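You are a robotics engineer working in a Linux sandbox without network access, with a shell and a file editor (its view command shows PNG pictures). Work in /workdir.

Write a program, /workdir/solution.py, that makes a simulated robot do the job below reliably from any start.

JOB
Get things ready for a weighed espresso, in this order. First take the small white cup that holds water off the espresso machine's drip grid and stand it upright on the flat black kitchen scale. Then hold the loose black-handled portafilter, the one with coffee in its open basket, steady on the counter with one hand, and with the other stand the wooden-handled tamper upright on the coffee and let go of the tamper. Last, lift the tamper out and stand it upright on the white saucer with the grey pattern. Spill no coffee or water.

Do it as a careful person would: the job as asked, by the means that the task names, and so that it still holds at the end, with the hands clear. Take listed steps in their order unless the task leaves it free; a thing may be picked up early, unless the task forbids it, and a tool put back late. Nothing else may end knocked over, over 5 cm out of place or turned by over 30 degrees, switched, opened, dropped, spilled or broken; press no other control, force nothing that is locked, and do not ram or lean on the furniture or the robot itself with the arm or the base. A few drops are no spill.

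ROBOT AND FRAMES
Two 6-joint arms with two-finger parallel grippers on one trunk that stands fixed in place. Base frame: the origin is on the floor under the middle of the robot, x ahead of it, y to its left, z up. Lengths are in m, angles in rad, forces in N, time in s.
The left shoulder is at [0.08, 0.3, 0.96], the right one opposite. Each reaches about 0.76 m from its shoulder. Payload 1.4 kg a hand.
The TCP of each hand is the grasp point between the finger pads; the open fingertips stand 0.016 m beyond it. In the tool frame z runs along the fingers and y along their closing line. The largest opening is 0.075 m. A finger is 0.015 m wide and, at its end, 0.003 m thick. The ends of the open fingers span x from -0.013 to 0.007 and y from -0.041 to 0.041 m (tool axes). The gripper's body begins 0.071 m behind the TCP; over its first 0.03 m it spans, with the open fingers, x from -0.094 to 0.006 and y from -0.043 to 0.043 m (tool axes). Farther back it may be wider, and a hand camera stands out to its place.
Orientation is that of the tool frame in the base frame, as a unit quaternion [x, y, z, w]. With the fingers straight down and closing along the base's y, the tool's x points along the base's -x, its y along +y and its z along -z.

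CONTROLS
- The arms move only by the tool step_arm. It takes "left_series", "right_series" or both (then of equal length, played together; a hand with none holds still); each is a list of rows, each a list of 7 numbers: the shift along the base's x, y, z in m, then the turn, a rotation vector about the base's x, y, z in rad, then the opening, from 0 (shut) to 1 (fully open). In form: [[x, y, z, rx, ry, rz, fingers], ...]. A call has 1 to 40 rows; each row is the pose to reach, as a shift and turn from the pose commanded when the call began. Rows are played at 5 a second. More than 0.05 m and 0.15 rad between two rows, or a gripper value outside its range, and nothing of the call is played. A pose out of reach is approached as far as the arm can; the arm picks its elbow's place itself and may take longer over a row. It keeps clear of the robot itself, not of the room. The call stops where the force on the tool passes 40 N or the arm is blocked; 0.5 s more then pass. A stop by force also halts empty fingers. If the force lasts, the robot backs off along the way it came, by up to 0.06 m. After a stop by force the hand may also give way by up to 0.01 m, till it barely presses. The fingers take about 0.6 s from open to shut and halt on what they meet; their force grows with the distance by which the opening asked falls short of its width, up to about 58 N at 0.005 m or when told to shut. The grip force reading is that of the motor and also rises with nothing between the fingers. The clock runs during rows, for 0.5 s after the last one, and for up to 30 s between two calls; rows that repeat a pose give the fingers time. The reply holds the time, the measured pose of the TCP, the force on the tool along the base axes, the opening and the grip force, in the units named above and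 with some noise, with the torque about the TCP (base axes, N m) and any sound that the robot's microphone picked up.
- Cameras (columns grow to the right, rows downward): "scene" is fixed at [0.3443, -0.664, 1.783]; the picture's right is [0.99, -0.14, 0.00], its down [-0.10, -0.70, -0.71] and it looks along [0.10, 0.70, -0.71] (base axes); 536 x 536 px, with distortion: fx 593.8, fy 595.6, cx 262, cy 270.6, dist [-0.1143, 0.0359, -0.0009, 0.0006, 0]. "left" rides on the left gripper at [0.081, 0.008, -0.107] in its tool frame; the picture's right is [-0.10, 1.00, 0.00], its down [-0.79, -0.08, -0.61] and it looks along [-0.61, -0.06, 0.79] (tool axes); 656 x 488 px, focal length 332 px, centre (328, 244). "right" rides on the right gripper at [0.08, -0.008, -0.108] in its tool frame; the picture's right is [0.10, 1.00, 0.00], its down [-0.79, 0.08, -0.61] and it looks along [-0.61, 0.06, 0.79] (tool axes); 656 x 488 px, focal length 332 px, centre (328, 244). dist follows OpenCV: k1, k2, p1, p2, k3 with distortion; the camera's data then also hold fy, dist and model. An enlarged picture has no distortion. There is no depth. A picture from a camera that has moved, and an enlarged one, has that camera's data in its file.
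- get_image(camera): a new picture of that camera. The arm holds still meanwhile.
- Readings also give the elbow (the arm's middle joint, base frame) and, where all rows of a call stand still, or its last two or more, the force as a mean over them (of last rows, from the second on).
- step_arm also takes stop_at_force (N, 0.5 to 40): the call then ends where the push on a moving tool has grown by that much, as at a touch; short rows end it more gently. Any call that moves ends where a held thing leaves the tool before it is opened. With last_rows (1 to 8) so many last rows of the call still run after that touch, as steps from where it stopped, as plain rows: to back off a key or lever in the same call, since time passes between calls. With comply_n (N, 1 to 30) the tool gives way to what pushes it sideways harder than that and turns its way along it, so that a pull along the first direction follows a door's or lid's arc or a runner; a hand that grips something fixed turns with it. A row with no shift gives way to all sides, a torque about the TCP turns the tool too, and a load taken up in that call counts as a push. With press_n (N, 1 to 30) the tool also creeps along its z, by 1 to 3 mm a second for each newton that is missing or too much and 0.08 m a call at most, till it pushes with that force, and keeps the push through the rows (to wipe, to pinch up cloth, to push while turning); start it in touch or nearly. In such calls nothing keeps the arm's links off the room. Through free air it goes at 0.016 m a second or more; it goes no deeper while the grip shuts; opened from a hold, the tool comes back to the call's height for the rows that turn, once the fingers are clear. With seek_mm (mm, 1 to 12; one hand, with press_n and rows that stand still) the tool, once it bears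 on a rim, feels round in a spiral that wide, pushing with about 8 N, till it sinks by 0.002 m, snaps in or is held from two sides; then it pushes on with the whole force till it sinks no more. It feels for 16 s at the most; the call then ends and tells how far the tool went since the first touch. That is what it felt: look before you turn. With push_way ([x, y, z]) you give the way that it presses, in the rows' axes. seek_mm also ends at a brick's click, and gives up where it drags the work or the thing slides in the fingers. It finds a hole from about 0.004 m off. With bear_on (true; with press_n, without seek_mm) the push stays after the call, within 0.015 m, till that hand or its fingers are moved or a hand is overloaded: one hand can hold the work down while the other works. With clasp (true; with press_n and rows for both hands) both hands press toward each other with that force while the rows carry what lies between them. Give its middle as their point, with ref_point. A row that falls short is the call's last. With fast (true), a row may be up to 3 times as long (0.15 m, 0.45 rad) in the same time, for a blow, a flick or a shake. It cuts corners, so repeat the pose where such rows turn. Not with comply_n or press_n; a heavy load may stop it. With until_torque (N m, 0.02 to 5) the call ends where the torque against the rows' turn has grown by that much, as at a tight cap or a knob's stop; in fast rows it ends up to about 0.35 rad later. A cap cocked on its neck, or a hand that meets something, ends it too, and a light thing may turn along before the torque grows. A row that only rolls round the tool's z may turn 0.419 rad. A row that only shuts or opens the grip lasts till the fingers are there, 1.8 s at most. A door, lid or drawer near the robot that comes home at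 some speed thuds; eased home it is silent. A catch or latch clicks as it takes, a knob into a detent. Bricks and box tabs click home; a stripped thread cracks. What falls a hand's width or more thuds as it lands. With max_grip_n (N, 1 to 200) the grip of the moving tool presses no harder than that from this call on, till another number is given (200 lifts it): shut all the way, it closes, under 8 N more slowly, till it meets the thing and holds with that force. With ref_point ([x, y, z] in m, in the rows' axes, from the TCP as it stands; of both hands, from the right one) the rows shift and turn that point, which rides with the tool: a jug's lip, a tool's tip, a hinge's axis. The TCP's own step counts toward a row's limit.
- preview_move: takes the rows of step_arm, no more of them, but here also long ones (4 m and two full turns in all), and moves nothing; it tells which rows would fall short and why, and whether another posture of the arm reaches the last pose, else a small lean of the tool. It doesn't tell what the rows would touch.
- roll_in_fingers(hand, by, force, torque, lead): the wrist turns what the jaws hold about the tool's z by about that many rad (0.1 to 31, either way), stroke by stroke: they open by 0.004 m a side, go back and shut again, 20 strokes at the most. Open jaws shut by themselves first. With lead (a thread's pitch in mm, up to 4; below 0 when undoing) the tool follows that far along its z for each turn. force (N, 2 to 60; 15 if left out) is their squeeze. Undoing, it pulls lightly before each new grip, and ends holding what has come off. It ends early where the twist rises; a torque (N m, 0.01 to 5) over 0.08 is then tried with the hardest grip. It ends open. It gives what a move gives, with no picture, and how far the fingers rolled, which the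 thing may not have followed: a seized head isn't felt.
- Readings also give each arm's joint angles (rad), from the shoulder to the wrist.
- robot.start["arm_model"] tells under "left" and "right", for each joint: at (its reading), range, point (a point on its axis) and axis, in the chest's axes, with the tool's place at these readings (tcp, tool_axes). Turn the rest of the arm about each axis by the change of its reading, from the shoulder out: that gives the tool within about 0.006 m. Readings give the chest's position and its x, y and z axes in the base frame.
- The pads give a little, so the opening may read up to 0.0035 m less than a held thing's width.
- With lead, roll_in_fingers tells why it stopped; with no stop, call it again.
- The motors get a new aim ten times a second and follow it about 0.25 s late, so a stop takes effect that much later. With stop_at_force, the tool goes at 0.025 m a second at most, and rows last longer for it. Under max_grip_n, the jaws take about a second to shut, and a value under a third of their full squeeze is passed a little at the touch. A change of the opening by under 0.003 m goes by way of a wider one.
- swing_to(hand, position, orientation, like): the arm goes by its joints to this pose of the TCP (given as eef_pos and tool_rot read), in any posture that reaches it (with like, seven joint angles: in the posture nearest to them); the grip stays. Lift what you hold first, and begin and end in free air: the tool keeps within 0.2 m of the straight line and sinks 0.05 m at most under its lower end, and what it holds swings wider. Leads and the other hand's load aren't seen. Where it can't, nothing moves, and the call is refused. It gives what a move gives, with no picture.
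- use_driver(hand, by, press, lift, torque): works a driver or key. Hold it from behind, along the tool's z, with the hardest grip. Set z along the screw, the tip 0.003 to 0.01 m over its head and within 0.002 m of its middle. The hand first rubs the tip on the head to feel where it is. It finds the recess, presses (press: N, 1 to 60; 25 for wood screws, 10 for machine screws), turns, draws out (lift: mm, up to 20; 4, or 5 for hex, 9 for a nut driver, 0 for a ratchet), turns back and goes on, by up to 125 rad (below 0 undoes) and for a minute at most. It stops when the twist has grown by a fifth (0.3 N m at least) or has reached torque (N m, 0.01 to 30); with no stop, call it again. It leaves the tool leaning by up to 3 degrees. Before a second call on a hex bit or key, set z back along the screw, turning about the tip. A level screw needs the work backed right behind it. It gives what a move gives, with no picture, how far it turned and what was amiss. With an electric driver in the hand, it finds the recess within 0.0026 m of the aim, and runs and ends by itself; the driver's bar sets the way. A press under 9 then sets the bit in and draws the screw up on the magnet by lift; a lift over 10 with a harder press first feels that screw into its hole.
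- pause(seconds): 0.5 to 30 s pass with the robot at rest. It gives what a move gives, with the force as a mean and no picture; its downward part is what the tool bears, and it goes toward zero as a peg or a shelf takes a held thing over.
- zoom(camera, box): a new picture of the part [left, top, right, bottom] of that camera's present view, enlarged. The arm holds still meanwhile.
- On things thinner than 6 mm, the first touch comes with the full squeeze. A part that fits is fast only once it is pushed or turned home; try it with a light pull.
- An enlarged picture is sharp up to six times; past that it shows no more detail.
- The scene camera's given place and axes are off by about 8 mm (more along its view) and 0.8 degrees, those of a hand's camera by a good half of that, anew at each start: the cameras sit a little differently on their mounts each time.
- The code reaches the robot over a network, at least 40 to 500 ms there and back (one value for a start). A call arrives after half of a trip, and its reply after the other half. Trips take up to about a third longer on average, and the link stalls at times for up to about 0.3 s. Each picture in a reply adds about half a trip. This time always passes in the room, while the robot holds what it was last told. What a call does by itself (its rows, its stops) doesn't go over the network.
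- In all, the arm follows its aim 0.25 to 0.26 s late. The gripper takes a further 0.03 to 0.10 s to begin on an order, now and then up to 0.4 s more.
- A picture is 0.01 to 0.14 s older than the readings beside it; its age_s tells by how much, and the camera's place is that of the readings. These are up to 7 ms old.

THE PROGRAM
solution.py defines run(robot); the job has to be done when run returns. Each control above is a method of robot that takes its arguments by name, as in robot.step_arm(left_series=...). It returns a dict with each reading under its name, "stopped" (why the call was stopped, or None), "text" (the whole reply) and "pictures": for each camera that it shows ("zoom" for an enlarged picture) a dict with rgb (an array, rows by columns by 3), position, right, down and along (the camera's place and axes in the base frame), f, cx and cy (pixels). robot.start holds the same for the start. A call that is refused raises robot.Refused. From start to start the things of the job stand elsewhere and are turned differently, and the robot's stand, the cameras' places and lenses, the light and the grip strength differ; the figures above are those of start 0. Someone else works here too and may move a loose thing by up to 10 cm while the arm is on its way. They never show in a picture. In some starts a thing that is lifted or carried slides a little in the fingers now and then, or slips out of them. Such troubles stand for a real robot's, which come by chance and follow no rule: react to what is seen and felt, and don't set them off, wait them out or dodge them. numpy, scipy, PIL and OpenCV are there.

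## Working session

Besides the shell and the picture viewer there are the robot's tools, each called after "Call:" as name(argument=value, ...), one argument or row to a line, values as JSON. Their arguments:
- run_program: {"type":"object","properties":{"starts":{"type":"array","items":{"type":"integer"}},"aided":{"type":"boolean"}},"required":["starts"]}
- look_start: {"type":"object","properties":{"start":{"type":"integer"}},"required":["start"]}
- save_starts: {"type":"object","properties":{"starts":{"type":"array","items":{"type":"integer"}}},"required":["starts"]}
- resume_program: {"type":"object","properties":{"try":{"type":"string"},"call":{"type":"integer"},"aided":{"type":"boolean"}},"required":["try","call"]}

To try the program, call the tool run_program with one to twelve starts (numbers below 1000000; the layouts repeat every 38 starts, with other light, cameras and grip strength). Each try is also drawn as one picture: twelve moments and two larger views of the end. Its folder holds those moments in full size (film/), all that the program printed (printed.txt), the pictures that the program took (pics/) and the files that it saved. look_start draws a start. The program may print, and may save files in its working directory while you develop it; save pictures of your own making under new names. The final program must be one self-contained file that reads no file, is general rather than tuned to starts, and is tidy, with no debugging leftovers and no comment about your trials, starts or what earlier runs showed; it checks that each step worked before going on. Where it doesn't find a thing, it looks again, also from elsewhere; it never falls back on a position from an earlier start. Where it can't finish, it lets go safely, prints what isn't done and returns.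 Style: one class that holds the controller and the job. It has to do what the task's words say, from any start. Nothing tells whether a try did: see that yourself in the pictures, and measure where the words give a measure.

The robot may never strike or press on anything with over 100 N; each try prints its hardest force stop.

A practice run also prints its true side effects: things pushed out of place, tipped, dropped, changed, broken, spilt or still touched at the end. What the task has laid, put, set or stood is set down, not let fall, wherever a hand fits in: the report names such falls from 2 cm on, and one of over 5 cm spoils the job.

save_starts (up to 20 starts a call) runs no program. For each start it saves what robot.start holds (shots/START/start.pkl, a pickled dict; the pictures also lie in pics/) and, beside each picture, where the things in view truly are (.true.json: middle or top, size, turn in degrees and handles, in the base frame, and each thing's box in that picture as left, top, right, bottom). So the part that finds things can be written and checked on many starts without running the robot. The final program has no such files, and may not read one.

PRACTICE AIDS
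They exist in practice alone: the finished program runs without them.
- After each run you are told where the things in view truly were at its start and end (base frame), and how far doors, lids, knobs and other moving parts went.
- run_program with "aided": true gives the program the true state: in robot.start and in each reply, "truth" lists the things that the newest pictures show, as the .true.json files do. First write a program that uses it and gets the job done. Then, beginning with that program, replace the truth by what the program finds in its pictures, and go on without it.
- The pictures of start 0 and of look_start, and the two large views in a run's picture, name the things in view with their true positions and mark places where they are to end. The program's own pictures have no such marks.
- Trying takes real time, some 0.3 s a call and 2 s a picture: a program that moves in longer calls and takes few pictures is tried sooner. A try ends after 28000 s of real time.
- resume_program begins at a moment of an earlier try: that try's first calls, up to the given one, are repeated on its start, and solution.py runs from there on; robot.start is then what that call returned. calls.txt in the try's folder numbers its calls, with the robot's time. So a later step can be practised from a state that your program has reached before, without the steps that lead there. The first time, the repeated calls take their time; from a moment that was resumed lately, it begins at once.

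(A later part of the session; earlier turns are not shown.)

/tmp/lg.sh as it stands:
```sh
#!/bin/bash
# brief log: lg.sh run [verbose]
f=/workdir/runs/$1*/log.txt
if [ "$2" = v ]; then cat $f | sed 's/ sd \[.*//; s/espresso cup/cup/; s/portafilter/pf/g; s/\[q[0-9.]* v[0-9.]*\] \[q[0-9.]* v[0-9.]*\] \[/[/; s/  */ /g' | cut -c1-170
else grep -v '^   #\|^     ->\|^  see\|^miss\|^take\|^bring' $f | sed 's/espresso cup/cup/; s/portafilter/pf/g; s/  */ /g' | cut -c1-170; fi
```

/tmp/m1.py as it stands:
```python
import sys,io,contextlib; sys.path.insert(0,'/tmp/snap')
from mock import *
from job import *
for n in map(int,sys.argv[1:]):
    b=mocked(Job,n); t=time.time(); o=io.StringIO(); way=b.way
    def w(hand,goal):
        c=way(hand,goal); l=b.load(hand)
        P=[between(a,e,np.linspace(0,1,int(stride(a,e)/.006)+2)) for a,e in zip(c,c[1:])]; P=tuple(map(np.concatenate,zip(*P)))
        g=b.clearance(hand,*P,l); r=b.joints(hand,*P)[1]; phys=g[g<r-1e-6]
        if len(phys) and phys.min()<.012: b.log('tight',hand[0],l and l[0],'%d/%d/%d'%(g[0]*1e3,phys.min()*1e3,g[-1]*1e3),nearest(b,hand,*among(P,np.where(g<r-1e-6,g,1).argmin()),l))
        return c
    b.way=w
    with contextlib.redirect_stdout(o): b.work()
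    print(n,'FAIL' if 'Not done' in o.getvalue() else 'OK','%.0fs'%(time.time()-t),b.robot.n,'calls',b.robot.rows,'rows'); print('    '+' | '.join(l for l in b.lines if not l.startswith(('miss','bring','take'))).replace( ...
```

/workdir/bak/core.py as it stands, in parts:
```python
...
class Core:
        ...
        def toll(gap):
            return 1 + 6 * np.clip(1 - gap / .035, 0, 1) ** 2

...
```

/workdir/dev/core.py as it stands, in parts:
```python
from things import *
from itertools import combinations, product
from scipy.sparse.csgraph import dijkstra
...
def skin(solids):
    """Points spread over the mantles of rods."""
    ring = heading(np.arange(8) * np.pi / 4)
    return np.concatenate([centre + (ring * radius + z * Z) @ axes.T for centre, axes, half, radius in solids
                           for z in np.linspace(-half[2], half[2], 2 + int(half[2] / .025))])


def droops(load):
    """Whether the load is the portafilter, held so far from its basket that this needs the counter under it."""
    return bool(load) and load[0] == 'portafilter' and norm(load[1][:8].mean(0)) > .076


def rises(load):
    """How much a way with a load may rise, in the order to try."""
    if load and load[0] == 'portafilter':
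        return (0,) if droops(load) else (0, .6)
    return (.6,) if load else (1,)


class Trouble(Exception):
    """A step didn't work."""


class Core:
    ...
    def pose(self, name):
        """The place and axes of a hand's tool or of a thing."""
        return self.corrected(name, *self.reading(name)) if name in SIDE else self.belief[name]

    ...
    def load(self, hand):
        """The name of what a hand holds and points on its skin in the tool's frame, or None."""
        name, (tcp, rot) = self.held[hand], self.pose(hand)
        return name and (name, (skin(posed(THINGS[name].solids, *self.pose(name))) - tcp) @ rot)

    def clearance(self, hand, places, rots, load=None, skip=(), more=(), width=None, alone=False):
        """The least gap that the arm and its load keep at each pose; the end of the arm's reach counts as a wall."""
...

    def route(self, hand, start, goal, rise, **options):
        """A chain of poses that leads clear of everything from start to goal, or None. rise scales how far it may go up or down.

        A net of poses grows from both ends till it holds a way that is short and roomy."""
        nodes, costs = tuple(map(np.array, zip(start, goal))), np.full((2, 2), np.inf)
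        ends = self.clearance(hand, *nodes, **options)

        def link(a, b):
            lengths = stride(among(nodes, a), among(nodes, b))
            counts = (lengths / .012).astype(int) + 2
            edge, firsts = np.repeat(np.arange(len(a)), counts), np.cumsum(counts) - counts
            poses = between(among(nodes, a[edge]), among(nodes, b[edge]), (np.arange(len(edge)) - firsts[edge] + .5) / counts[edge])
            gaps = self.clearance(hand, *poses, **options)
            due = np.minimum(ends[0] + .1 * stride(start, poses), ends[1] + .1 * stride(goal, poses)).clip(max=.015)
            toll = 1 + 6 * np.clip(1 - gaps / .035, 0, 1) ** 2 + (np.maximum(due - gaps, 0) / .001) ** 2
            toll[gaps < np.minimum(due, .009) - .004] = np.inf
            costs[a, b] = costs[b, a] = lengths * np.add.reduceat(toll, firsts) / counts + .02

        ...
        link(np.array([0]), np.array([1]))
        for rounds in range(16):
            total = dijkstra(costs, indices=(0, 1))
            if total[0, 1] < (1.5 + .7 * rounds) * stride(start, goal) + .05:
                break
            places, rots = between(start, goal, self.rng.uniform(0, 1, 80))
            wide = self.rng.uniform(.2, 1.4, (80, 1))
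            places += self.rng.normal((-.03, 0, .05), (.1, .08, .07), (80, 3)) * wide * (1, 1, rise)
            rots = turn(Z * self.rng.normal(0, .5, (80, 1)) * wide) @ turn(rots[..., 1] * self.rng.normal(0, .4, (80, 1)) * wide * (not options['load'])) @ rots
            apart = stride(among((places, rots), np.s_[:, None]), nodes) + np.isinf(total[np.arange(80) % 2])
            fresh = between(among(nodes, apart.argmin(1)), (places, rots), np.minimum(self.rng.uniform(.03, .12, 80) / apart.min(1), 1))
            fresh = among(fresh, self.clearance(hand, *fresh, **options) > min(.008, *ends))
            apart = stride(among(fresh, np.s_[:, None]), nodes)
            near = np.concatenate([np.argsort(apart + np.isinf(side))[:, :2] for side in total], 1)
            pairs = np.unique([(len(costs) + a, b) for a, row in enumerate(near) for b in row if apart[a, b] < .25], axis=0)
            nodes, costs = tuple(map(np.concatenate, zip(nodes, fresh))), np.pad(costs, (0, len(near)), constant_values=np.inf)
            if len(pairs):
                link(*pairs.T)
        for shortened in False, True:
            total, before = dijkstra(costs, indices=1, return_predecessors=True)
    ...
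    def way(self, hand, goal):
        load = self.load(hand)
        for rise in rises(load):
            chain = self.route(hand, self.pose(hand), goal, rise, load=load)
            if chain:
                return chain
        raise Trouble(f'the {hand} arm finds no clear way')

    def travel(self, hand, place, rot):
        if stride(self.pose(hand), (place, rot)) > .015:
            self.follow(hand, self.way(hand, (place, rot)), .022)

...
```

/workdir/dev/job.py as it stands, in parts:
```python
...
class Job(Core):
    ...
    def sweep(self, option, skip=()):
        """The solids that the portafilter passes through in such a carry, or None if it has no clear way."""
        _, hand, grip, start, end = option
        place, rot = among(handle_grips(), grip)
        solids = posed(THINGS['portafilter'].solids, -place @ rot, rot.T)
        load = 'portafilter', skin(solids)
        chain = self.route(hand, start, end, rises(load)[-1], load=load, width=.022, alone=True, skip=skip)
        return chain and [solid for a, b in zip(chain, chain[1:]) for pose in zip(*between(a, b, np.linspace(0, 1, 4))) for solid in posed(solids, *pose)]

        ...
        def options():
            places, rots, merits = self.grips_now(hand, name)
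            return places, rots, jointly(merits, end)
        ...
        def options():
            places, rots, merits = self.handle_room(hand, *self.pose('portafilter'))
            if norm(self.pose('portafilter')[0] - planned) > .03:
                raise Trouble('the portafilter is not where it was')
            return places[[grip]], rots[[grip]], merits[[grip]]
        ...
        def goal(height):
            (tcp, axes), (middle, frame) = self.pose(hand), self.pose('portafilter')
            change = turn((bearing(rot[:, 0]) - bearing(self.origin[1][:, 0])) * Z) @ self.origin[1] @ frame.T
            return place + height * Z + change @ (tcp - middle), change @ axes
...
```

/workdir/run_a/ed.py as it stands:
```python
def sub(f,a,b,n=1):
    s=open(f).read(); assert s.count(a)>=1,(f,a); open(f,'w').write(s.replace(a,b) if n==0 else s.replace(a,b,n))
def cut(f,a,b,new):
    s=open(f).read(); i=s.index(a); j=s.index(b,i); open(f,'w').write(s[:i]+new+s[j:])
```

```bash
cd /workdir/dev; export OMP_NUM_THREADS=1; python - <<'E'
from ed import *
cut('core.py','def rises(load):','class Trouble','')
sub('core.py','''    def route(self, hand, start, goal, rise, **options):
        """A chain of poses that leads clear of everything from start to goal, or None. rise scales how far it may go up or down.

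        A net of poses grows from both ends till it holds a way that is short and roomy."""''','''    def route(self, hand, start, goal, load, **options):
        """A chain of poses that leads clear of everything from start to goal, or None.

        A net of poses grows from both ends till it holds a way that is short, roomy and, with a load, low."""''')
sub('core.py',"        ends = self.clearance(hand, *nodes, **options)\n","        clearance = partial(self.clearance, hand, load=load, **options)\n        ends, rise = clearance(*nodes), 0 if droops(load) else .6 if load else 1\n")
sub('core.py',"gaps = self.clearance(hand, *poses, **options)","gaps = clearance(*poses)")
sub('core.py',"self.clearance(hand, *fresh, **options)","clearance(*fresh)")
sub('core.py',"(not options['load'])","(not load)")
sub('core.py',"            toll[gaps <","            toll += 12 * np.maximum(poses[0][:, 2] - min(start[0][2], goal[0][2]), 0) * bool(load)\n            toll[gaps <")
sub('core.py',"from itertools","from functools import partial\nfrom itertools")
cut('core.py',"        load = self.load(hand)\n        for rise in","    def travel(","""        chain = self.route(hand, self.pose(hand), goal, self.load(hand))
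        if not chain:
            raise Trouble(f'the {hand} arm finds no clear way')
        return chain

""")
sub('job.py',"""        load = 'portafilter', skin(solids)
        chain = self.route(hand, start, end, rises(load)[-1], load=load, width""","""        chain = self.route(hand, start, end, ('portafilter', skin(solids)), width""")
E
cp *.py /tmp/snap/; (timeout 560 python /tmp/m1.py 17 14 > /tmp/a0.txt 2>&1) & (timeout 560 python /tmp/m1.py 26 15 12 > /tmp/a1.txt 2>&1); wait; cat /tmp/a0.txt /tmp/a1.txt | cut -c1-600; cp *.py ../run_a/; cat ../solution.py
```

```text
17 OK 28s 106 calls 1044 rows
    cup right [ 0.393 -0.15   0.905] 0.0170 p7 | cup right 0.0191 p37 | hold -1.000 | turn () right 49 [ 0.38  -0.16   0.973] 65 shift 0.018 hold 0.025 2 | hold 0.025 left 145 | hold 0.025 | hold 0.025 left 145 | tamper right 0.0250 p52 | tamper right 0.0241 p25 | tight r tamper 15/10/13 pf0-load | back (np.float64(0.017764130372150057), 'right', np.int64(49)) [0. 0. 0.]
14 OK 54s 112 calls 1095 rows
    cup left [0.393 0.45  0.905] 0.0170 p7 | cup left 0.0191 p37 | hold -0.003 | turn () right 129 [ 0.45  -0.04   0.973] 65 shift 0.009 hold 0.022 1 | turn () right 76 [0.485 0.04  0.973] -65 shift 0.011 hold 0.019 2 | turn () right 153 [ 0.415 -0.08   0.973] 65 shift 0.015 hold 0.019 3 | hold 0.019 left 231 | hold 0.018 | hold 0.018 left 231 | tamper right [ 0.568 -0.05   0.905] 0.0191 p50 | hold 0.022 | hold 0.022 left 121 | tamper right 0.0225 p50 | tamper right 0.0243 p47 | back (np.float64(0.015159010172422613), 'right', np.int64(153)) [0. 0. 0.]
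26 OK 20s 70 calls 662 rows
    cup left [0.393 0.45  0.905] 0.0170 p7 | cup left 0.0191 p37 | hold 0.024 | hold 0.024 right 478 | tamper left 0.0234 p35 | tamper left 0.0224 p25
15 OK 30s 96 calls 954 rows
    cup left [0.393 0.45  0.905] 0.0170 p7 | cup left 0.0191 p37 | hold 0.007 | turn () right 131 [ 0.45  -0.04   0.973] 65 shift 0.019 hold 0.022 1 | hold 0.022 left 121 | hold 0.023 | hold 0.023 left 121 | tamper right 0.0226 p47 | tight r 19/11/25 pf0-finger | tamper right 0.0244 p50 | tight r tamper 9/9/13 saucer0-load | back (np.float64(0.0186072360573766), 'right', np.int64(131)) [0. 0. 0.] | tight r 19/10/25 pf0-finger
12 OK 31s 113 calls 1076 rows
    cup right [0.393 0.15  0.905] 0.0075 p0 | cup right 0.0189 p40 | hold -0.237 | turn () right 165 [ 0.415 -0.2    0.973] -90 shift 0.022 hold 0.010 1 | turn () right 165 [ 0.38  -0.2    0.973] -90 shift 0.022 hold 0.024 2 | hold 0.024 right 361 | hold 0.022 | hold 0.022 right 361 | tamper left 0.0217 p35 | tamper left [0.393 0.15  0.905] 0.0243 p37 | tamper right 0.0250 p52 | back (np.float64(0.021624921063635318), 'right', np.int64(165)) [0. 0. 0.]
import sys; sys.path.insert(0,'/workdir/run_a')
from debug import *
from job import Job
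def run(robot):
    b=debugged(Job)(robot)
    try: b.work()
    except Exception: b.log(traceback.format_exc()); print('EXC')
    b.save()
```

Call:
run_program(
  starts=[76,77,93,96,83,81],
  aided=true,
)

```text
start 76: the program ran to its end; ended at 400 s after 172 calls; force stops 0; side effects: none; picture: runs/028_start76/film.png
truly, at the start (base frame, m): espresso cup middle [0.772, 0.237, 1.032], turned -98.0 degrees; kitchen scale pan top [0.478, 0.28, 0.923], turned -90.0 degrees; portafilter middle [0.581, 0.0, 0.938], turned 92.0 degrees; tamper middle [0.452, 0.105, 0.948], turned 127.0 degrees; left portafilter top [0.51, -0.002, 0.955], turned 92.0 degrees; saucer middle [0.446, -0.167, 0.913], turned 158.0 degrees; kitchen scale tare button middle [0.374, 0.225, 0.924], slid to -0.0 (shut 0.0, open 0.002); kitchen scale middle [0.46, 0.28, 0.914], turned -90.0 degrees; steel milk jug middle [0.598, -0.43, 0.96], turned -95.0 degrees; dry rag middle [0.668, 0.131, 0.917], its own corners [[0.611, 0.19, 0.908], [0.607, 0.18, 0.914], [0.591, 0.169, 0.915], [0.612, 0.189, 0.924]], 29% lying open
truly, at the end (base frame, m): espresso cup middle [0.476, 0.272, 0.95], turned -134.0 degrees; kitchen scale pan top [0.478, 0.28, 0.923], turned -90.0 degrees; portafilter middle [0.566, 0.005, 0.938], turned 85.0 degrees; tamper middle [0.445, -0.168, 0.953], turned 118.0 degrees; left portafilter top [0.496, 0.012, 0.955], turned 85.0 degrees; saucer middle [0.446, -0.167, 0.913], turned 158.0 degrees; kitchen scale tare button middle [0.374, 0.225, 0.924], slid to -0.0 (shut 0.0, open 0.002); kitchen scale middle [0.46, 0.28, 0.914], turned -90.0 degrees; steel milk jug middle [0.598, -0.43, 0.96], turned -95.0 degrees; dosing cup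 middle [0.6, -0.58, 0.935], turned -90.0 degrees
truly, parts that move: kitchen scale tare button slides from 0 (shut) to 2 (open) mm: -0 at the start, -0 to -0 on the way, -0 at the end; hot water spout turns from -24 (shut) to 24 (open) degrees: 0 at the start, 0 to 0 on the way, 0 at the end; left brew lever turns from -28 (shut) to 28 (open) degrees: -28 at the start, -28 to -28 on the way, -28 at the end; right brew lever turns from -28 (shut) to 28 (open) degrees: -28 at the start, -28 to -28 on the way, -28 at the end; left temperature up key slides from 0 (shut) to 1 (open) mm: -0 at the start, -0 to -0 on the way, -0 at the end; left group heater switch turns from 20 (shut) to -20 (open) degrees: -20 at the start, -20 to -20 on the way, -20 at the end; left temperature down key slides from 0 (shut) to 1 (open) mm: -0 at the start, -0 to -0 on the way, -0 at the end; right group heater switch turns from 20 (shut) to -20 (open) degrees: -20 at the start, -20 to -20 on the way, -20 at the end

start 77: the program ran to its end; ended at 359 s after 133 calls; force stops 0; side effects: none; picture: runs/028_start77/film.png
truly, at the start (base frame, m): espresso cup middle [0.772, -0.063, 1.032], turned -98.0 degrees; kitchen scale pan top [0.478, -0.02, 0.923], turned -90.0 degrees; portafilter middle [0.41, -0.3, 0.938], turned -90.0 degrees; tamper middle [0.492, -0.176, 0.948], turned -92.0 degrees; left portafilter top [0.481, -0.3, 0.955], turned -90.0 degrees; saucer middle [0.432, -0.456, 0.913], turned -101.0 degrees; tea towel middle [0.425, 0.561, 0.908], its own corners [[0.339, 0.449, 0.906], [0.346, 0.448, 0.908], [0.344, 0.457, 0.909], [0.342, 0.458, 0.911]], 26% lying open; top barista drawers barista drawer middle [0.55, 0.38, 0.779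], slid to 0.0 (shut 0.0, open 0.475); kitchen scale middle [0.46, -0.02, 0.914], turned -90.0 degrees; kitchen scale tare button middle [0.374, -0.075, 0.924], slid to -0.0 (shut 0.0, open 0.002)
truly, at the end (base frame, m): espresso cup middle [0.489, -0.021, 0.95], turned -26.0 degrees; kitchen scale pan top [0.478, -0.02, 0.923], turned -90.0 degrees; portafilter middle [0.41, -0.301, 0.938], turned -89.0 degrees; tamper middle [0.431, -0.456, 0.953], turned -102.0 degrees; left portafilter top [0.48, -0.3, 0.955], turned -89.0 degrees; saucer middle [0.432, -0.456, 0.913], turned -101.0 degrees; tea towel middle [0.425, 0.561, 0.908], its own corners [[0.339, 0.449, 0.906], [0.346, 0.448, 0.908], [0.344, 0.457, 0.909], [0.342, 0.458, 0.911]], 26% lying open; kitchen scale tare button middle [0.374, -0.075, 0.924], slid to -0.0 (shut 0.0, open 0.002)
truly, parts that move: top barista drawers barista drawer slides from 0 (shut) to 475 (open) mm: 0 at the start, 0 to 0 on the way, 0 at the end; kitchen scale tare button slides from 0 (shut) to 2 (open) mm: -0 at the start, -0 to -0 on the way, -0 at the end; hot water spout turns from -24 (shut) to 24 (open) degrees: 0 at the start, 0 to 0 on the way, 0 at the end; right brew lever turns from -28 (shut) to 28 (open) degrees: -28 at the start, -28 to -28 on the way, -28 at the end; left brew lever turns from -28 (shut) to 28 (open) degrees: -28 at the start, -28 to -28 on the way, -28 at the end; right group heater switch turns from 20 (shut) to -20 (open) degrees: -20 at the start, -20 to -20 on the way, -20 at the end; pressure needle turns from -135 (shut) to 135 (open) degrees: -17 at the start, -17 to -17 on the way, -17 at the end; left temperature up key slides from 0 (shut) to 1 (open) mm: -0 at the start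, -0 to -0 on the way, -0 at the end
Trouble with standing the cup on the scale: no hand can take the cup where it has to go.
Trouble with standing the cup on the scale: no hand can take the cup where it has to go.
Trouble with standing the cup on the scale: no hand can take the cup where it has to go.

start 93: the program ran to its end; ended at 485 s after 208 calls; force stops 0; side effects: none; picture: runs/028_start93/film.png
truly, at the start (base frame, m): espresso cup middle [0.772, -0.363, 1.032], turned -98.0 degrees; kitchen scale pan top [0.478, -0.32, 0.923], turned -90.0 degrees; portafilter middle [0.44, -0.676, 0.938], turned 86.0 degrees; tamper middle [0.339, -0.506, 0.948], turned 97.0 degrees; left portafilter top [0.369, -0.671, 0.955], turned 86.0 degrees; saucer middle [0.443, -0.865, 0.913], turned 79.0 degrees; tea towel middle [0.425, 0.261, 0.908], its own corners [[0.339, 0.149, 0.906], [0.346, 0.148, 0.908], [0.344, 0.157, 0.909], [0.342, 0.158, 0.911]], 26% lying open; kitchen scale tare button middle [0.374, -0.375, 0.924], slid to -0.0 (shut 0.0, open 0.002); kitchen scale middle [0.46, -0.32, 0.914], turned -90.0 degrees; top barista drawers barista drawer middle [0.55, 0.08, 0.779], slid to 0.0 (shut 0.0, open 0.475); wooden tray middle [0.7, 0.23, 0.925], turned 0.0 degrees; dry rag middle [0.668, -0.469, 0.917], its own corners [[0.611, -0.41, 0.908], [0.607, -0.42, 0.914], [0.591, -0.431, 0.915], [0.612, -0.411, 0.924]], 29% lying open
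truly, at the end (base frame, m): espresso cup middle [0.473, -0.329, 0.95], turned -126.0 degrees; kitchen scale pan top [0.478, -0.32, 0.923], turned -90.0 degrees; portafilter middle [0.442, -0.672, 0.938], turned 86.0 degrees; tamper middle [0.442, -0.863, 0.953], turned 75.0 degrees; left portafilter top [0.371, -0.666, 0.955], turned 86.0 degrees; saucer middle [0.443, -0.865, 0.913], turned 79.0 degrees; kitchen scale tare button middle [0.374, -0.375, 0.924], slid to -0.0 (shut 0.0, open 0.002); kitchen scale middle [0.46, -0.32, 0.914], turned -90.0 degrees; tea towel middle [0.425, 0.261, 0.908], its own corners [[0.339, 0.149, 0.906], [0.346, 0.148, 0.908], [0.344, 0.157, 0.909], [0.342, 0.158, 0.911]], 26% lying open
truly, parts that move: kitchen scale tare button slides from 0 (shut) to 2 (open) mm: -0 at the start, -0 to -0 on the way, -0 at the end; top barista drawers barista drawer slides from 0 (shut) to 475 (open) mm: 0 at the start, 0 to 0 on the way, 0 at the end; hot water spout turns from -24 (shut) to 24 (open) degrees: 0 at the start, 0 to 0 on the way, 0 at the end; left brew lever turns from -28 (shut) to 28 (open) degrees: -28 at the start, -28 to -28 on the way, -28 at the end; right brew lever turns from -28 (shut) to 28 (open) degrees: -28 at the start, -28 to -28 on the way, -28 at the end; left temperature up key slides from 0 (shut) to 1 (open) mm: -0 at the start, -0 to -0 on the way, -0 at the end; left group heater switch turns from 20 (shut) to -20 (open) degrees: -20 at the start, -20 to -20 on the way, -20 at the end; left temperature down key slides from 0 (shut) to 1 (open) mm: -0 at the start, -0 to -0 on the way, -0 at the end
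Trouble with standing the tamper on the coffee: the tamper is not where it was.

start 96: the program ran to its end; ended at 408 s after 161 calls; force stops 0; side effects: none; picture: runs/028_start96/film.png
truly, at the start (base frame, m): espresso cup middle [0.772, 0.137, 1.032], turned -98.0 degrees; kitchen scale pan top [0.478, 0.18, 0.923], turned -90.0 degrees; portafilter middle [0.465, -0.11, 0.938], turned -90.0 degrees; tamper middle [0.483, 0.007, 0.948], turned -169.0 degrees; left portafilter top [0.536, -0.11, 0.955], turned -90.0 degrees; saucer middle [0.365, -0.24, 0.913], turned 89.0 degrees; kitchen scale tare button middle [0.374, 0.125, 0.924], slid to -0.0 (shut 0.0, open 0.002); kitchen scale middle [0.46, 0.18, 0.914], turned -90.0 degrees; steel milk jug middle [0.598, -0.53, 0.96], turned -95.0 degrees; dosing cup middle [0.6, -0.68, 0.935], turned -90.0 degrees; top barista drawers barista drawer middle [0.55, 0.58, 0.779], slid to 0.0 (shut 0.0, open 0.475)
truly, at the end (base frame, m): espresso cup middle [0.504, 0.181, 0.95], turned -13.0 degrees; kitchen scale pan top [0.478, 0.18, 0.923], turned -90.0 degrees; portafilter middle [0.466, -0.111, 0.938], turned -90.0 degrees; tamper middle [0.363, -0.238, 0.953], turned -142.0 degrees; left portafilter top [0.536, -0.11, 0.955], turned -90.0 degrees; saucer middle [0.365, -0.24, 0.913], turned 89.0 degrees; kitchen scale middle [0.46, 0.18, 0.914], turned -90.0 degrees; kitchen scale tare button middle [0.374, 0.125, 0.924], slid to -0.0 (shut 0.0, open 0.002); steel milk jug middle [0.598, -0.53, 0.96], turned -95.0 degrees
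truly, parts that move: kitchen scale tare button slides from 0 (shut) to 2 (open) mm: -0 at the start, -0 to -0 on the way, -0 at the end; top barista drawers barista drawer slides from 0 (shut) to 475 (open) mm: 0 at the start, 0 to 0 on the way, 0 at the end; hot water spout turns from -24 (shut) to 24 (open) degrees: 0 at the start, 0 to 0 on the way, 0 at the end; left brew lever turns from -28 (shut) to 28 (open) degrees: -28 at the start, -28 to -28 on the way, -28 at the end; right brew lever turns from -28 (shut) to 28 (open) degrees: -28 at the start, -28 to -28 on the way, -28 at the end; main switch turns from -35 (shut) to 35 (open) degrees: 35 at the start, 35 to 35 on the way, 35 at the end; boiler down key slides from 0 (shut) to 1 (open) mm: -0 at the start, -0 to -0 on the way, -0 at the end; boiler up key slides from 0 (shut) to 1 (open) mm: -0 at the start, -0 to -0 on the way, -0 at the end
Trouble with standing the tamper on the coffee: the tamper is not where it was.

start 83: the program ran to its end; ended at 327 s after 140 calls; force stops 0; side effects: none; picture: runs/028_start83/film.png
truly, at the start (base frame, m): espresso cup middle [0.772, 0.337, 1.032], turned -98.0 degrees; kitchen scale pan top [0.478, 0.38, 0.923], turned -90.0 degrees; portafilter middle [0.41, 0.1, 0.938], turned -90.0 degrees; tamper middle [0.359, 0.194, 0.948], turned 9.0 degrees; left portafilter top [0.481, 0.1, 0.955], turned -90.0 degrees; saucer middle [0.502, -0.039, 0.913], turned -107.0 degrees; kitchen scale tare button middle [0.374, 0.325, 0.924], slid to -0.0 (shut 0.0, open 0.002); kitchen scale middle [0.46, 0.38, 0.914], turned -90.0 degrees; dosing cup middle [0.6, -0.48, 0.935], turned -90.0 degrees; dry rag middle [0.668, 0.231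, 0.917], its own corners [[0.611, 0.29, 0.908], [0.607, 0.28, 0.914], [0.591, 0.269, 0.915], [0.612, 0.289, 0.924]], 29% lying open; paper cup middle [0.37, -0.82, 0.961], turned -90.0 degrees; steel milk jug middle [0.598, -0.33, 0.96], turned -95.0 degrees; grinder brush middle [0.585, -0.64, 0.914], turned -87.0 degrees; portafilter middle [0.714, 0.182, 1.123], turned -100.0 degrees
truly, at the end (base frame, m): espresso cup middle [0.483, 0.362, 0.95], turned -98.0 degrees; kitchen scale pan top [0.478, 0.38, 0.923], turned -90.0 degrees; portafilter middle [0.411, 0.101, 0.938], turned -90.0 degrees; tamper middle [0.501, -0.039, 0.953], turned 66.0 degrees; left portafilter top [0.481, 0.101, 0.955], turned -90.0 degrees; saucer middle [0.502, -0.039, 0.913], turned -106.0 degrees; kitchen scale tare button middle [0.374, 0.325, 0.924], slid to -0.0 (shut 0.0, open 0.002); kitchen scale middle [0.46, 0.38, 0.914], turned -90.0 degrees; steel milk jug middle [0.598, -0.33, 0.96], turned -95.0 degrees; dosing cup middle [0.6, -0.48, 0.935], turned -90.0 degrees; grinder brush middle [0.585, -0.64, 0.914], turned -87.0 degrees; paper cup middle [0.37, -0.82, 0.961], turned -90.0 degrees
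truly, parts that move: kitchen scale tare button slides from 0 (shut) to 2 (open) mm: -0 at the start, -0 to -0 on the way, -0 at the end; hot water spout turns from -24 (shut) to 24 (open) degrees: 0 at the start, 0 to 0 on the way, 0 at the end; hot water switch turns from 20 (shut) to -20 (open) degrees: 20 at the start, 20 to 20 on the way, 20 at the end; left brew lever turns from -28 (shut) to 28 (open) degrees: -28 at the start, -28 to -28 on the way, -28 at the end; right brew lever turns from -28 (shut) to 28 (open) degrees: -28 at the start, -28 to -28 on the way, -28 at the end; left temperature up key slides from 0 (shut) to 1 (open) mm: -0 at the start, -0 to -0 on the way, -0 at the end; left group heater switch turns from 20 (shut) to -20 (open) degrees: -20 at the start, -20 to -20 on the way, -20 at the end; left temperature down key slides from 0 (shut) to 1 (open) mm: -0 at the start, -0 to -0 on the way, -0 at the end
Trouble with standing the tamper on the saucer: the left arm was stopped in row 11 (left hand): the held thing left the tool; the commanded pose is now the measured one.

start 81: the program ran to its end; ended at 394 s after 161 calls; force stops 0; side effects: none; picture: runs/028_start81/film.png
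truly, at the start (base frame, m): espresso cup middle [0.772, 0.137, 1.032], turned -98.0 degrees; kitchen scale pan top [0.478, 0.18, 0.923], turned -90.0 degrees; portafilter middle [0.447, -0.102, 0.938], turned -92.0 degrees; tamper middle [0.346, 0.039, 0.948], turned 71.0 degrees; left portafilter top [0.518, -0.105, 0.955], turned -92.0 degrees; saucer middle [0.528, -0.325, 0.913], turned 20.0 degrees; kitchen scale tare button middle [0.374, 0.125, 0.924], slid to -0.0 (shut 0.0, open 0.002); kitchen scale middle [0.46, 0.18, 0.914], turned -90.0 degrees; steel milk jug middle [0.598, -0.53, 0.96], turned -95.0 degrees; dosing cup middle [0.6, -0.68, 0.935], turned -90.0 degrees
truly, at the end (base frame, m): espresso cup middle [0.473, 0.172, 0.95], turned -117.0 degrees; kitchen scale pan top [0.478, 0.18, 0.923], turned -90.0 degrees; portafilter middle [0.448, -0.103, 0.938], turned -93.0 degrees; tamper middle [0.529, -0.324, 0.953], turned 35.0 degrees; left portafilter top [0.518, -0.106, 0.955], turned -93.0 degrees; saucer middle [0.528, -0.325, 0.913], turned 20.0 degrees; kitchen scale middle [0.46, 0.18, 0.914], turned -90.0 degrees; kitchen scale tare button middle [0.374, 0.125, 0.924], slid to -0.0 (shut 0.0, open 0.002); steel milk jug middle [0.598, -0.53, 0.96], turned -95.0 degrees
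truly, parts that move: kitchen scale tare button slides from 0 (shut) to 2 (open) mm: -0 at the start, -0 to -0 on the way, -0 at the end; hot water spout turns from -24 (shut) to 24 (open) degrees: 0 at the start, 0 to 0 on the way, 0 at the end; hot water switch turns from 20 (shut) to -20 (open) degrees: 20 at the start, 20 to 20 on the way, 20 at the end; left brew lever turns from -28 (shut) to 28 (open) degrees: -28 at the start, -28 to -28 on the way, -28 at the end; right brew lever turns from -28 (shut) to 28 (open) degrees: -28 at the start, -28 to -28 on the way, -28 at the end; boiler down key slides from 0 (shut) to 1 (open) mm: -0 at the start, -0 to -0 on the way, -0 at the end; left temperature up key slides from 0 (shut) to 1 (open) mm: -0 at the start, -0 to -0 on the way, -0 at the end; left group heater switch turns from 20 (shut) to -20 (open) degrees: -20 at the start, -20 to -20 on the way, -20 at the end
Trouble with standing the tamper on the coffee: the tamper is not where it was.
```

```bash
cd /workdir/runs; for s in 76 77 93 96 83 81; do echo "== $s $(tail -n 1 028_start$s/log.txt)"; done; /tmp/lg.sh 028_start77 | grep -v '^\*\* down' | cut -c1-130 | head -30; echo; /tmp/lg.sh 028_start83 | grep -v '^\*\* down' | tail -n 22 | cut -c1-150
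```

```text
== 76 real 812 s, calls 172
== 77 real 807 s, calls 133
== 93 real 960 s, calls 208
== 96 real 804 s, calls 161
== 83 real 744 s, calls 140
== 81 real 868 s, calls 161
TROUBLE no hand can take the cup where it has to go
 MOVED cup [-0.0179 -0.0128 0.0036 -0.0085 0.0027 0.2525]
TROUBLE no hand can take the cup where it has to go
TROUBLE no hand can take the cup where it has to go
plan cup right [0.3948 0.15 0.905 ] -0.0033 pitch -2
** taken cup [0.784, -0.061, 1.032] y-51 t0 pf [0.41, -0.3, 0.938] y-90 t2 tamper [0.492, -0.176, 0.948] y-92 t0
** lifted cup [0.769, -0.066, 1.045] y-51 t1 pf [0.41, -0.3, 0.938] y-90 t2 tamper [0.492, -0.176, 0.948] y-92 t0
** stood cup [0.401, 0.131, 0.932] y-60 t0 pf [0.41, -0.3, 0.938] y-90 t2 tamper [0.492, -0.176, 0.948] y-92 t0
plan cup right None 0.0189 pitch 40
** taken cup [0.402, 0.142, 0.932] y-6 t1 pf [0.41, -0.3, 0.938] y-90 t2 tamper [0.492, -0.176, 0.948] y-92 t0
** lifted cup [0.393, 0.131, 0.945] y-6 t1 pf [0.41, -0.3, 0.938] y-90 t2 tamper [0.492, -0.176, 0.948] y-92 t0
** stood cup [0.489, -0.021, 0.95] y-26 t0 pf [0.41, -0.3, 0.938] y-90 t2 tamper [0.492, -0.176, 0.948] y-92 t0
hold 0.008
hold 0.008 left 194
plan tamper right None 0.0077 pitch 52
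** taken cup [0.489, -0.021, 0.95] y-26 t0 pf [0.41, -0.301, 0.938] y-89 t2 tamper [0.492, -0.176, 0.948] y-92 t0
** taken cup [0.489, -0.021, 0.95] y-26 t0 pf [0.41, -0.301, 0.938] y-89 t2 tamper [0.492, -0.177, 0.948] y-92 t0
** lifted cup [0.489, -0.021, 0.95] y-26 t0 pf [0.41, -0.301, 0.938] y-89 t2 tamper [0.49, -0.177, 0.983] y-92 t1
** in cup [0.489, -0.021, 0.95] y-26 t0 pf [0.41, -0.301, 0.938] y-89 t2 tamper [0.48, -0.3, 1.008] y-64 t0
REL [ 3.8134 1.1669 -9.5974] [ 2.9731 -0.0779 -7.9889]
** stood cup [0.489, -0.021, 0.95] y-26 t0 pf [0.41, -0.301, 0.938] y-89 t2 tamper [0.483, -0.3, 1.008] y-64 t2
REL [ 3.0407 -0.7457 -8.5715] [ 2.8062 -0.3816 -7.9979]
plan tamper right None 0.0247 pitch 52
** taken cup [0.489, -0.021, 0.95] y-26 t0 pf [0.41, -0.301, 0.938] y-89 t2 tamper [0.483, -0.301, 1.008] y-64 t2
** lifted cup [0.489, -0.021, 0.95] y-26 t0 pf [0.41, -0.301, 0.938] y-89 t2 tamper [0.482, -0.301, 1.045] y-64 t1
** stood cup [0.489, -0.021, 0.95] y-26 t0 pf [0.41, -0.301, 0.938] y-89 t2 tamper [0.482, -0.301, 1.045] y-64 t1
** stood cup [0.489, -0.021, 0.95] y-26 t0 pf [0.41, -0.301, 0.938] y-89 t2 tamper [0.431, -0.456, 0.953] y-102 t0
real 807 s, calls 133

hold 0.022 right 128
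plan tamper left None 0.0183 pitch 55
** taken cup [0.483, 0.362, 0.95] y-98 t0 pf [0.41, 0.1, 0.938] y-90 t2 tamper [0.359, 0.194, 0.948] y9 t0
** taken cup [0.483, 0.362, 0.95] y-98 t0 pf [0.41, 0.1, 0.938] y-90 t2 tamper [0.359, 0.194, 0.948] y9 t0
** lifted cup [0.483, 0.362, 0.95] y-98 t0 pf [0.41, 0.1, 0.938] y-90 t2 tamper [0.358, 0.194, 0.986] y10 t0
** in cup [0.483, 0.362, 0.95] y-98 t0 pf [0.41, 0.1, 0.938] y-90 t2 tamper [0.481, 0.101, 1.009] y63 t1
REL [ 2.9569 -1.3642 -8.9491] [ 1.8674 -0.3869 -7.9895]
** stood cup [0.483, 0.362, 0.95] y-98 t0 pf [0.411, 0.101, 0.938] y-90 t2 tamper [0.484, 0.101, 1.008] y62 t2
REL [ 2.7717 -0.8193 -7.8346] [ 2.8464 0.8798 -7.9996]
plan tamper left None 0.0221 pitch 25
** taken cup [0.483, 0.362, 0.95] y-98 t0 pf [0.411, 0.101, 0.938] y-90 t2 tamper [0.481, 0.101, 1.008] y61 t1
** lifted cup [0.483, 0.362, 0.95] y-98 t0 pf [0.411, 0.101, 0.938] y-90 t2 tamper [0.481, 0.101, 1.046] y62 t1
** stood cup [0.483, 0.362, 0.95] y-98 t0 pf [0.411, 0.101, 0.938] y-90 t2 tamper [0.481, 0.101, 1.046] y61 t1
TROUBLE the left arm was stopped in row 11 (left hand): the held thing left the tool; the commanded pose is now the measured one
 MOVED tamper [-0.0008 0.0586 -0.0332 0.0309 0.1029 -0.1876]
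** stood cup [0.483, 0.362, 0.95] y-98 t0 pf [0.411, 0.101, 0.938] y-90 t2 tamper [0.47, 0.074, 1.016] y75 t2
 MOVED tamper [-0.0074 -0.0132 -0.0352 0.0667 0.0267 -0.3371]
plan tamper left None 0.0249 pitch 50
** taken cup [0.483, 0.362, 0.95] y-98 t0 pf [0.411, 0.101, 0.938] y-90 t2 tamper [0.47, 0.074, 1.016] y75 t2
** lifted cup [0.483, 0.362, 0.95] y-98 t0 pf [0.411, 0.101, 0.938] y-90 t2 tamper [0.471, 0.075, 1.053] y76 t1
** stood cup [0.483, 0.362, 0.95] y-98 t0 pf [0.411, 0.101, 0.938] y-90 t2 tamper [0.501, -0.039, 0.953] y66 t0
real 744 s, calls 140
```

```bash
cd /workdir/runs; /tmp/lg.sh 028_start77 v | head -n 95 | grep -v '^ see.*\] *$' | cut -c1-150
```

```text
 #1 t5.5 l n10 d [ 7.7 -1.5 96.6] p [0.3107, 0.2992, 1.128] F [-0.3, 0.6, -1.2] w 0.0749 0.1 
 #2 t9.6 r n16 d [ 73.8 164.7 95.2] p [0.31, -0.2992, 1.1282] F [-2.1, -0.5, -3.3] w 0.0749 0.0 
 -> [ 0.8029 -0.2203 0.905 ] err [19.9 9.7 -0. ] tilt [0. 0.] cam b [-0. 0. 0.3] w [-0. -0.2 0. ]
 -> [ 0.4855 -0.0055 0.905 ] err [25.5 14.5 -0. ] tilt [-0. -0.] cam b [-0. -0. -0.] w [ 0.1 -0.1 0. ]
 -> [ 0.4537 -0.4435 0.905 ] err [21.7 12.5 0. ] tilt [ 0. -0.] cam b [-0. -0. 0.] w [ 0.1 -0.1 -0. ]
 -> [ 0.5154 -0.1627 0.905 ] err [23.4 13.3 0. ] tilt [-0. -0.] cam b [ 0. -0.1 -0.7] w [ 0.1 -0.1 -0. ]
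 -> [ 0.5025 -0.2882 0.9729] err [21.5 11.8 -0.1] tilt [-0. 0.5] cam b [ 0. -0.1 -0.5] w [ 0.1 -0.1 -0. ]
 see 6 (#4) left scale 
 see 7 (#4) left scale 
 -> [ 0.4677 -0.0175 0.905 ] err [7.7 2.5 0. ] tilt [-0. -0.] cam b [ 3.1 1.2 -1.4] w [ 0.4 0.7 -1.1]
 -> [ 0.4369 -0.4523 0.9051] err [4.9 3.7 0.1] tilt [ 0. -0.] cam b [ 3.1 1.3 -2.4] w [ 0.5 0.8 -0.7]
 -> [ 0.4984 -0.1718 0.905 ] err [6.4 4.2 0. ] tilt [-0. 0.] cam b [ 2.6 1.5 -2.9] w [ 0.6 0.6 -0.6]
 -> [ 0.4884 -0.2968 0.9719] err [ 7.4 3.2 -1.1] tilt [-0. -1.2] cam b [ 2.3 2. -3.5] w [ 0.5 0.3 -0.8]
 -> [ 0.7977 -0.0376 1.005 ] err [24.3 15. 0. ] tilt [-0. -0.] cam b [-3.6 -4.9 2.1] w [-0.1 0.3 0.4]
TROUBLE no hand can take the cup where it has to go
 -> [ 0.7861 -0.2242 0.9048] err [ 3.1 5.8 -0.2] tilt [0. 0.] cam b [-4.4 -4.8 2.6] w [-0.1 0.1 0.5]
 -> [ 0.4671 -0.0148 0.905 ] err [7.1 5.2 0. ] tilt [-0. -0.] cam b [-4.3 -5.5 2.7] w [-0.1 0.2 0.5]
 -> [ 0.4388 -0.4515 0.9051] err [6.8 4.5 0.1] tilt [ 0. -0.] cam b [-4.4 -5.4 2.6] w [-0.1 0.2 0.5]
 -> [ 0.5 -0.171 0.9051] err [8.1 5. 0.1] tilt [-0.1 -0. ] cam b [-4.3 -5.8 1.6] w [-0.1 0.2 0.5]
 -> [ 0.4889 -0.2959 0.9719] err [ 7.9 4.1 -1.1] tilt [-0. -0.8] cam b [-3.8 -6. 2.2] w [-0.1 0.2 0.5]
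 MOVED cup [-0.0179 -0.0128 0.0036 -0.0085 0.0027 0.2525]
 -> [ 0.782 -0.0448 1.005 ] err [8.5 7.8 0. ] tilt [-0. -0.] cam b [-3.8 -6. 2.1] w [-0.1 0.2 0.5]
 see 25 (#7) left scale 
 see 26 (#7) left scale 
 -> [ 0.7812 -0.0443 1.005 ] err [ 7.7 8.3 -0. ] tilt [-0. -0.] cam b [-1.3 -0.3 9.1] w [-0.5 -3.8 1.5]
 -> [ 0.4671 -0.0151 0.905 ] err [7.1 4.9 0. ] tilt [-0. -0.1] cam b [ 2.3 3. -3.2] w [ 0.5 0.3 -0.8]
 -> [ 0.4377 -0.4512 0.9051] err [5.7 4.8 0.1] tilt [ 0. -0.] cam b [ 2.3 2.9 -3.3] w [ 0.5 0.3 -0.7]
 -> [ 0.4994 -0.1711 0.9051] err [7.4 4.9 0.1] tilt [-0.1 -0. ] cam b [ 2.1 3. -3.8] w [ 0.5 0.2 -0.7]
 -> [ 0.4889 -0.2957 0.9714] err [ 7.9 4.3 -1.6] tilt [-0. -1.3] cam b [ 1.9 3.1 -4. ] w [ 0.5 0.1 -0.8]
TROUBLE no hand can take the cup where it has to go
 -> [ 0.786 -0.2237 0.9048] err [ 3. 6.3 -0.2] tilt [0. 0.] cam b [-4.6 -5.6 2.5] w [-0.1 0.2 0.4]
 -> [ 0.4675 -0.0145 0.905 ] err [7.5 5.5 0. ] tilt [-0. -0.1] cam b [-4.5 -6. 2.4] w [-0.1 0.2 0.5]
 -> [ 0.4385 -0.4508 0.9051] err [6.5 5.2 0.1] tilt [ 0. -0.] cam b [-4.5 -5.8 2.4] w [-0.1 0.2 0.4]
 -> [ 0.4998 -0.1706 0.9052] err [7.8 5.5 0.2] tilt [-0.1 -0. ] cam b [-4.4 -6.1 2.1] w [-0. 0.2 0.4]
 -> [ 0.4891 -0.2954 0.9714] err [ 8.1 4.6 -1.6] tilt [-0. -1.] cam b [-4.1 -6.2 2.5] w [-0. 0.2 0.4]
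 -> [ 0.7819 -0.0446 1.005 ] err [ 8.4 8. -0. ] tilt [-0. -0.] cam b [-4.2 -6.2 2.5] w [-0. 0.2 0.4]
 -> [ 0.469 -0.0166 0.905 ] err [ 9. 3.4 -0. ] tilt [-0.1 -0. ] cam b [-2.3 1. 11.7] w [ 0.8 -4.7 1. ]
 -> [ 0.7815 -0.0443 1.005 ] err [ 8. 8.3 -0. ] tilt [ 0. -0.] cam b [-1.9 0.1 10.6] w [ 0.7 -4.6 1.2]
 -> [ 0.468 -0.0155 0.905 ] err [8. 4.5 0. ] tilt [-0.1 -0.1] cam b [ 2.6 2.8 -3.8] w [ 0.5 0.1 -0.8]
 -> [ 0.4384 -0.4516 0.9051] err [6.4 4.4 0.1] tilt [ 0. -0.1] cam b [ 2.8 2.7 -3.9] w [ 0.5 0.2 -0.8]
 -> [ 0.5003 -0.1717 0.9051] err [8.3 4.3 0.1] tilt [-0.1 -0.1] cam b [ 2.5 2.7 -4.1] w [ 0.5 0.1 -0.8]
 -> [ 0.4894 -0.2963 0.9713] err [ 8.4 3.7 -1.7] tilt [-0. -1.2] cam b [ 2.4 2.8 -4.2] w [ 0.5 0. -0.8]
TROUBLE no hand can take the cup where it has to go
 #12 t55.6 l n2 d [ 0.8 2.4 -7.4] p [0.3108, 0.3006, 1.1211] F [-2.4, -0.4, -3.9] w 0.0749 0.1 
 -> [ 0.7866 -0.2239 0.9048] err [ 3.6 6.1 -0.2] tilt [0. 0.1] cam b [-4.6 -6.5 2.6] w [-0.1 0.1 0.5]
 -> [ 0.4682 -0.0151 0.9051] err [8.2 4.9 0.1] tilt [-0.1 -0.1] cam b [-4.5 -6.7 2.5] w [-0.1 0.1 0.5]
 -> [ 0.4389 -0.4515 0.9051] err [6.9 4.5 0.1] tilt [ 0. -0.1] cam b [-4.6 -6.6 2.5] w [-0.1 0.1 0.4]
 -> [ 0.5005 -0.1715 0.9052] err [8.5 4.6 0.2] tilt [-0.1 -0.1] cam b [-4.5 -6.9 2.2] w [-0. 0.1 0.4]
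 -> [ 0.4895 -0.2962 0.9714] err [ 8.5 3.8 -1.6] tilt [-0.1 -1. ] cam b [-4.2 -6.8 2.5] w [-0.1 0.2 0.4]
```

```bash
cd /workdir/runs; /tmp/lg.sh 028_start83 v | grep -n TROUBLE; /tmp/lg.sh 028_start83 v | awk '/TROUBLE/{f=NR} {a[NR]=$0} END{for(i=f-14;i<f+16;i++) print a[i]}' | cut -c1-190; grep -A3 'left the tool' 028_start83/log.txt | head -3 | cut -c1-400
```

```text
241:TROUBLE the left arm was stopped in row 11 (left hand): the held thing left the tool; the commanded pose is now the measured one
 -> [0.4842 0.0978 0.9648] err [ 1.2 -3.2 -0.2] tilt [1. 0.8] cam b [-2.4 -0.8 -2.9] w [0.8 0.7 0.9]
miss [-0.5988 1.5561 0.0045]
 #100 t230.3 l n2 d [0. 0. 0.] p [0.4846, 0.0987, 1.0326] F [0.5, 0.5, -0.3] w 0.0417 51.0 {'max_grip_n': 200} 
** taken cup [0.483, 0.362, 0.95] y-98 t0 pf [0.411, 0.101, 0.938] y-90 t2 tamper [0.481, 0.101, 1.008] y61 t1
 #101 t233.8 l n14 d [ 1.2 -4.8 50.7] p [0.4844, 0.099, 1.0709] F [-5.9, -0.8, -6.3] w 0.0417 50.6 
 see 68 (#102) left tamper [q0.91 v0.83] d [-1.3 -1.3 0. ] r [-1. -0.8 3. ]
 -> [0.4829 0.0979 1.0031] err [ 2.5 -3. 0.1] tilt [0.6 0.6] cam b [-2.3 -0.6 -2.9] w [0.8 0.8 0.9]
** lifted cup [0.483, 0.362, 0.95] y-98 t0 pf [0.411, 0.101, 0.938] y-90 t2 tamper [0.481, 0.101, 1.046] y62 t1
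 #103 t236.5 r n2 d [0. 0. 0.] p [0.3982, 0.1025, 0.9586] F [-2.6, -3.6, 0.5] w 0.075 0.1 {'max_grip_n': 200} 
 #104 t239.2 r n10 d [-53.5 -16.1 23.6] p [0.3491, 0.0906, 0.9781] F [2.6, 3.2, -0.5] w 0.075 0.1 
** stood cup [0.483, 0.362, 0.95] y-98 t0 pf [0.411, 0.101, 0.938] y-90 t2 tamper [0.481, 0.101, 1.046] y61 t1
 #105 t246.3 r n32 d [ -69. -512.2 161. ] p [0.2799, -0.4237, 1.1405] F [-0.2, 1.6, -3.3] w 0.075 0.1 
bring [67.4079 0. ] 0.0238
 #106 t249.8 l n21 d [ -42.9 -177.8 -58.1] p [0.4661, 0.0191, 1.0772] F [-1.6, 0.3, -1.4] w 0.0 38.8 stopped in row 11 (left hand): the held thing left the tool; the comm
TROUBLE the left arm was stopped in row 11 (left hand): the held thing left the tool; the commanded pose is now the measured one
 #107 t251.3 l n2 d [0. 0. 0.] p [0.467, 0.0189, 1.08] F [1.8, -0.7, 1.3] w 0.0742 0.1 {'max_grip_n': 200} 
 #108 t254.0 l n10 d [-32. 44.8 17.4] p [0.4378, 0.0628, 1.097] F [2.4, -1.9, 0.6] w 0.0742 0.2 
 see 69 (#109) left tamper [q0.36 v1.00] d [-0.6 -4.9 7.7] r [-1.6 3.4 9.5]
 see 70 (#109) left tamper [q0.36 v1.00] d [18.6 -6.7 4. ] r [-1.6 1.4 2.8]
 see 71 (#110) scene tamper [q0.43 v0.74] d [-22.7 12.4 -26.4] r [-1.9 -1.2 3.1]
 see 72 (#110) scene tamper [q0.76 v0.91] d [ -0.8 58.6 -33.2] r [ 1.8 5.9 -10.7]
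 MOVED tamper [-0.0008 0.0586 -0.0332 0.0309 0.1029 -0.1876]
 -> [0.4756 0.0864 1.0066] err [ 5.6 14.8 33.6] tilt [-1. 2.9] cam b [-0.5 -3.2 0.4] w [-0.5 0. -0.4]
** stood cup [0.483, 0.362, 0.95] y-98 t0 pf [0.411, 0.101, 0.938] y-90 t2 tamper [0.47, 0.074, 1.016] y75 t2
 #111 t261.8 l n18 d [-127.4 238.2 39.2] p [0.3068, 0.3018, 1.1354] F [-1.5, -0.4, -3.2] w 0.0742 0.1 
 #112 t264.4 r n9 d [ 33.8 123.4 0.3] p [0.3115, -0.3021, 1.1407] F [-1.1, -0.8, -4.1] w 0.075 0.0 
 see 73 (#113) scene machine [q0.92 v0.73] d [-1.1 -0.2 2.2] r [0.2 0.3 1.3]
 -> [0.7818 0.1684 0.9064] err [-1.2 -1.6 1.4] tilt [ 0. -0.] cam b [-0.6 -3. 0.1] w [-0.5 0. -0.4]
 see 74 (#113) scene scale [q1.00 v1.00] d [ 0.1 0.5 -1.1] r [ 0.1 0.1 -0.4]
 -> [0.4609 0.3784 0.9046] err [ 0.9 -1.6 -0.4] tilt [-0.1 0. ] cam b [-0.7 -3.1 0.2] w [-0.5 0. -0.4]
   #106 t249.8 l n21 d [ -42.9 -177.8  -58.1] p [0.4661, 0.0191, 1.0772] F [-1.6, 0.3, -1.4] w 0.0 38.8  stopped in row 11 (left hand): the held thing left the tool; the commanded pose is now the measured one {'stopped in row 11 (left hand)': 'the held thing left the tool; the commanded pose is now the measured one'}
TROUBLE the left arm was stopped in row 11 (left hand): the held thing left the tool; the commanded pose is now the measured one
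   #107 t251.3 l n2 d [0. 0. 0.] p [0.467, 0.0189, 1.08] F [1.8, -0.7, 1.3] w 0.0742 0.1 {'max_grip_n': 200}  
```

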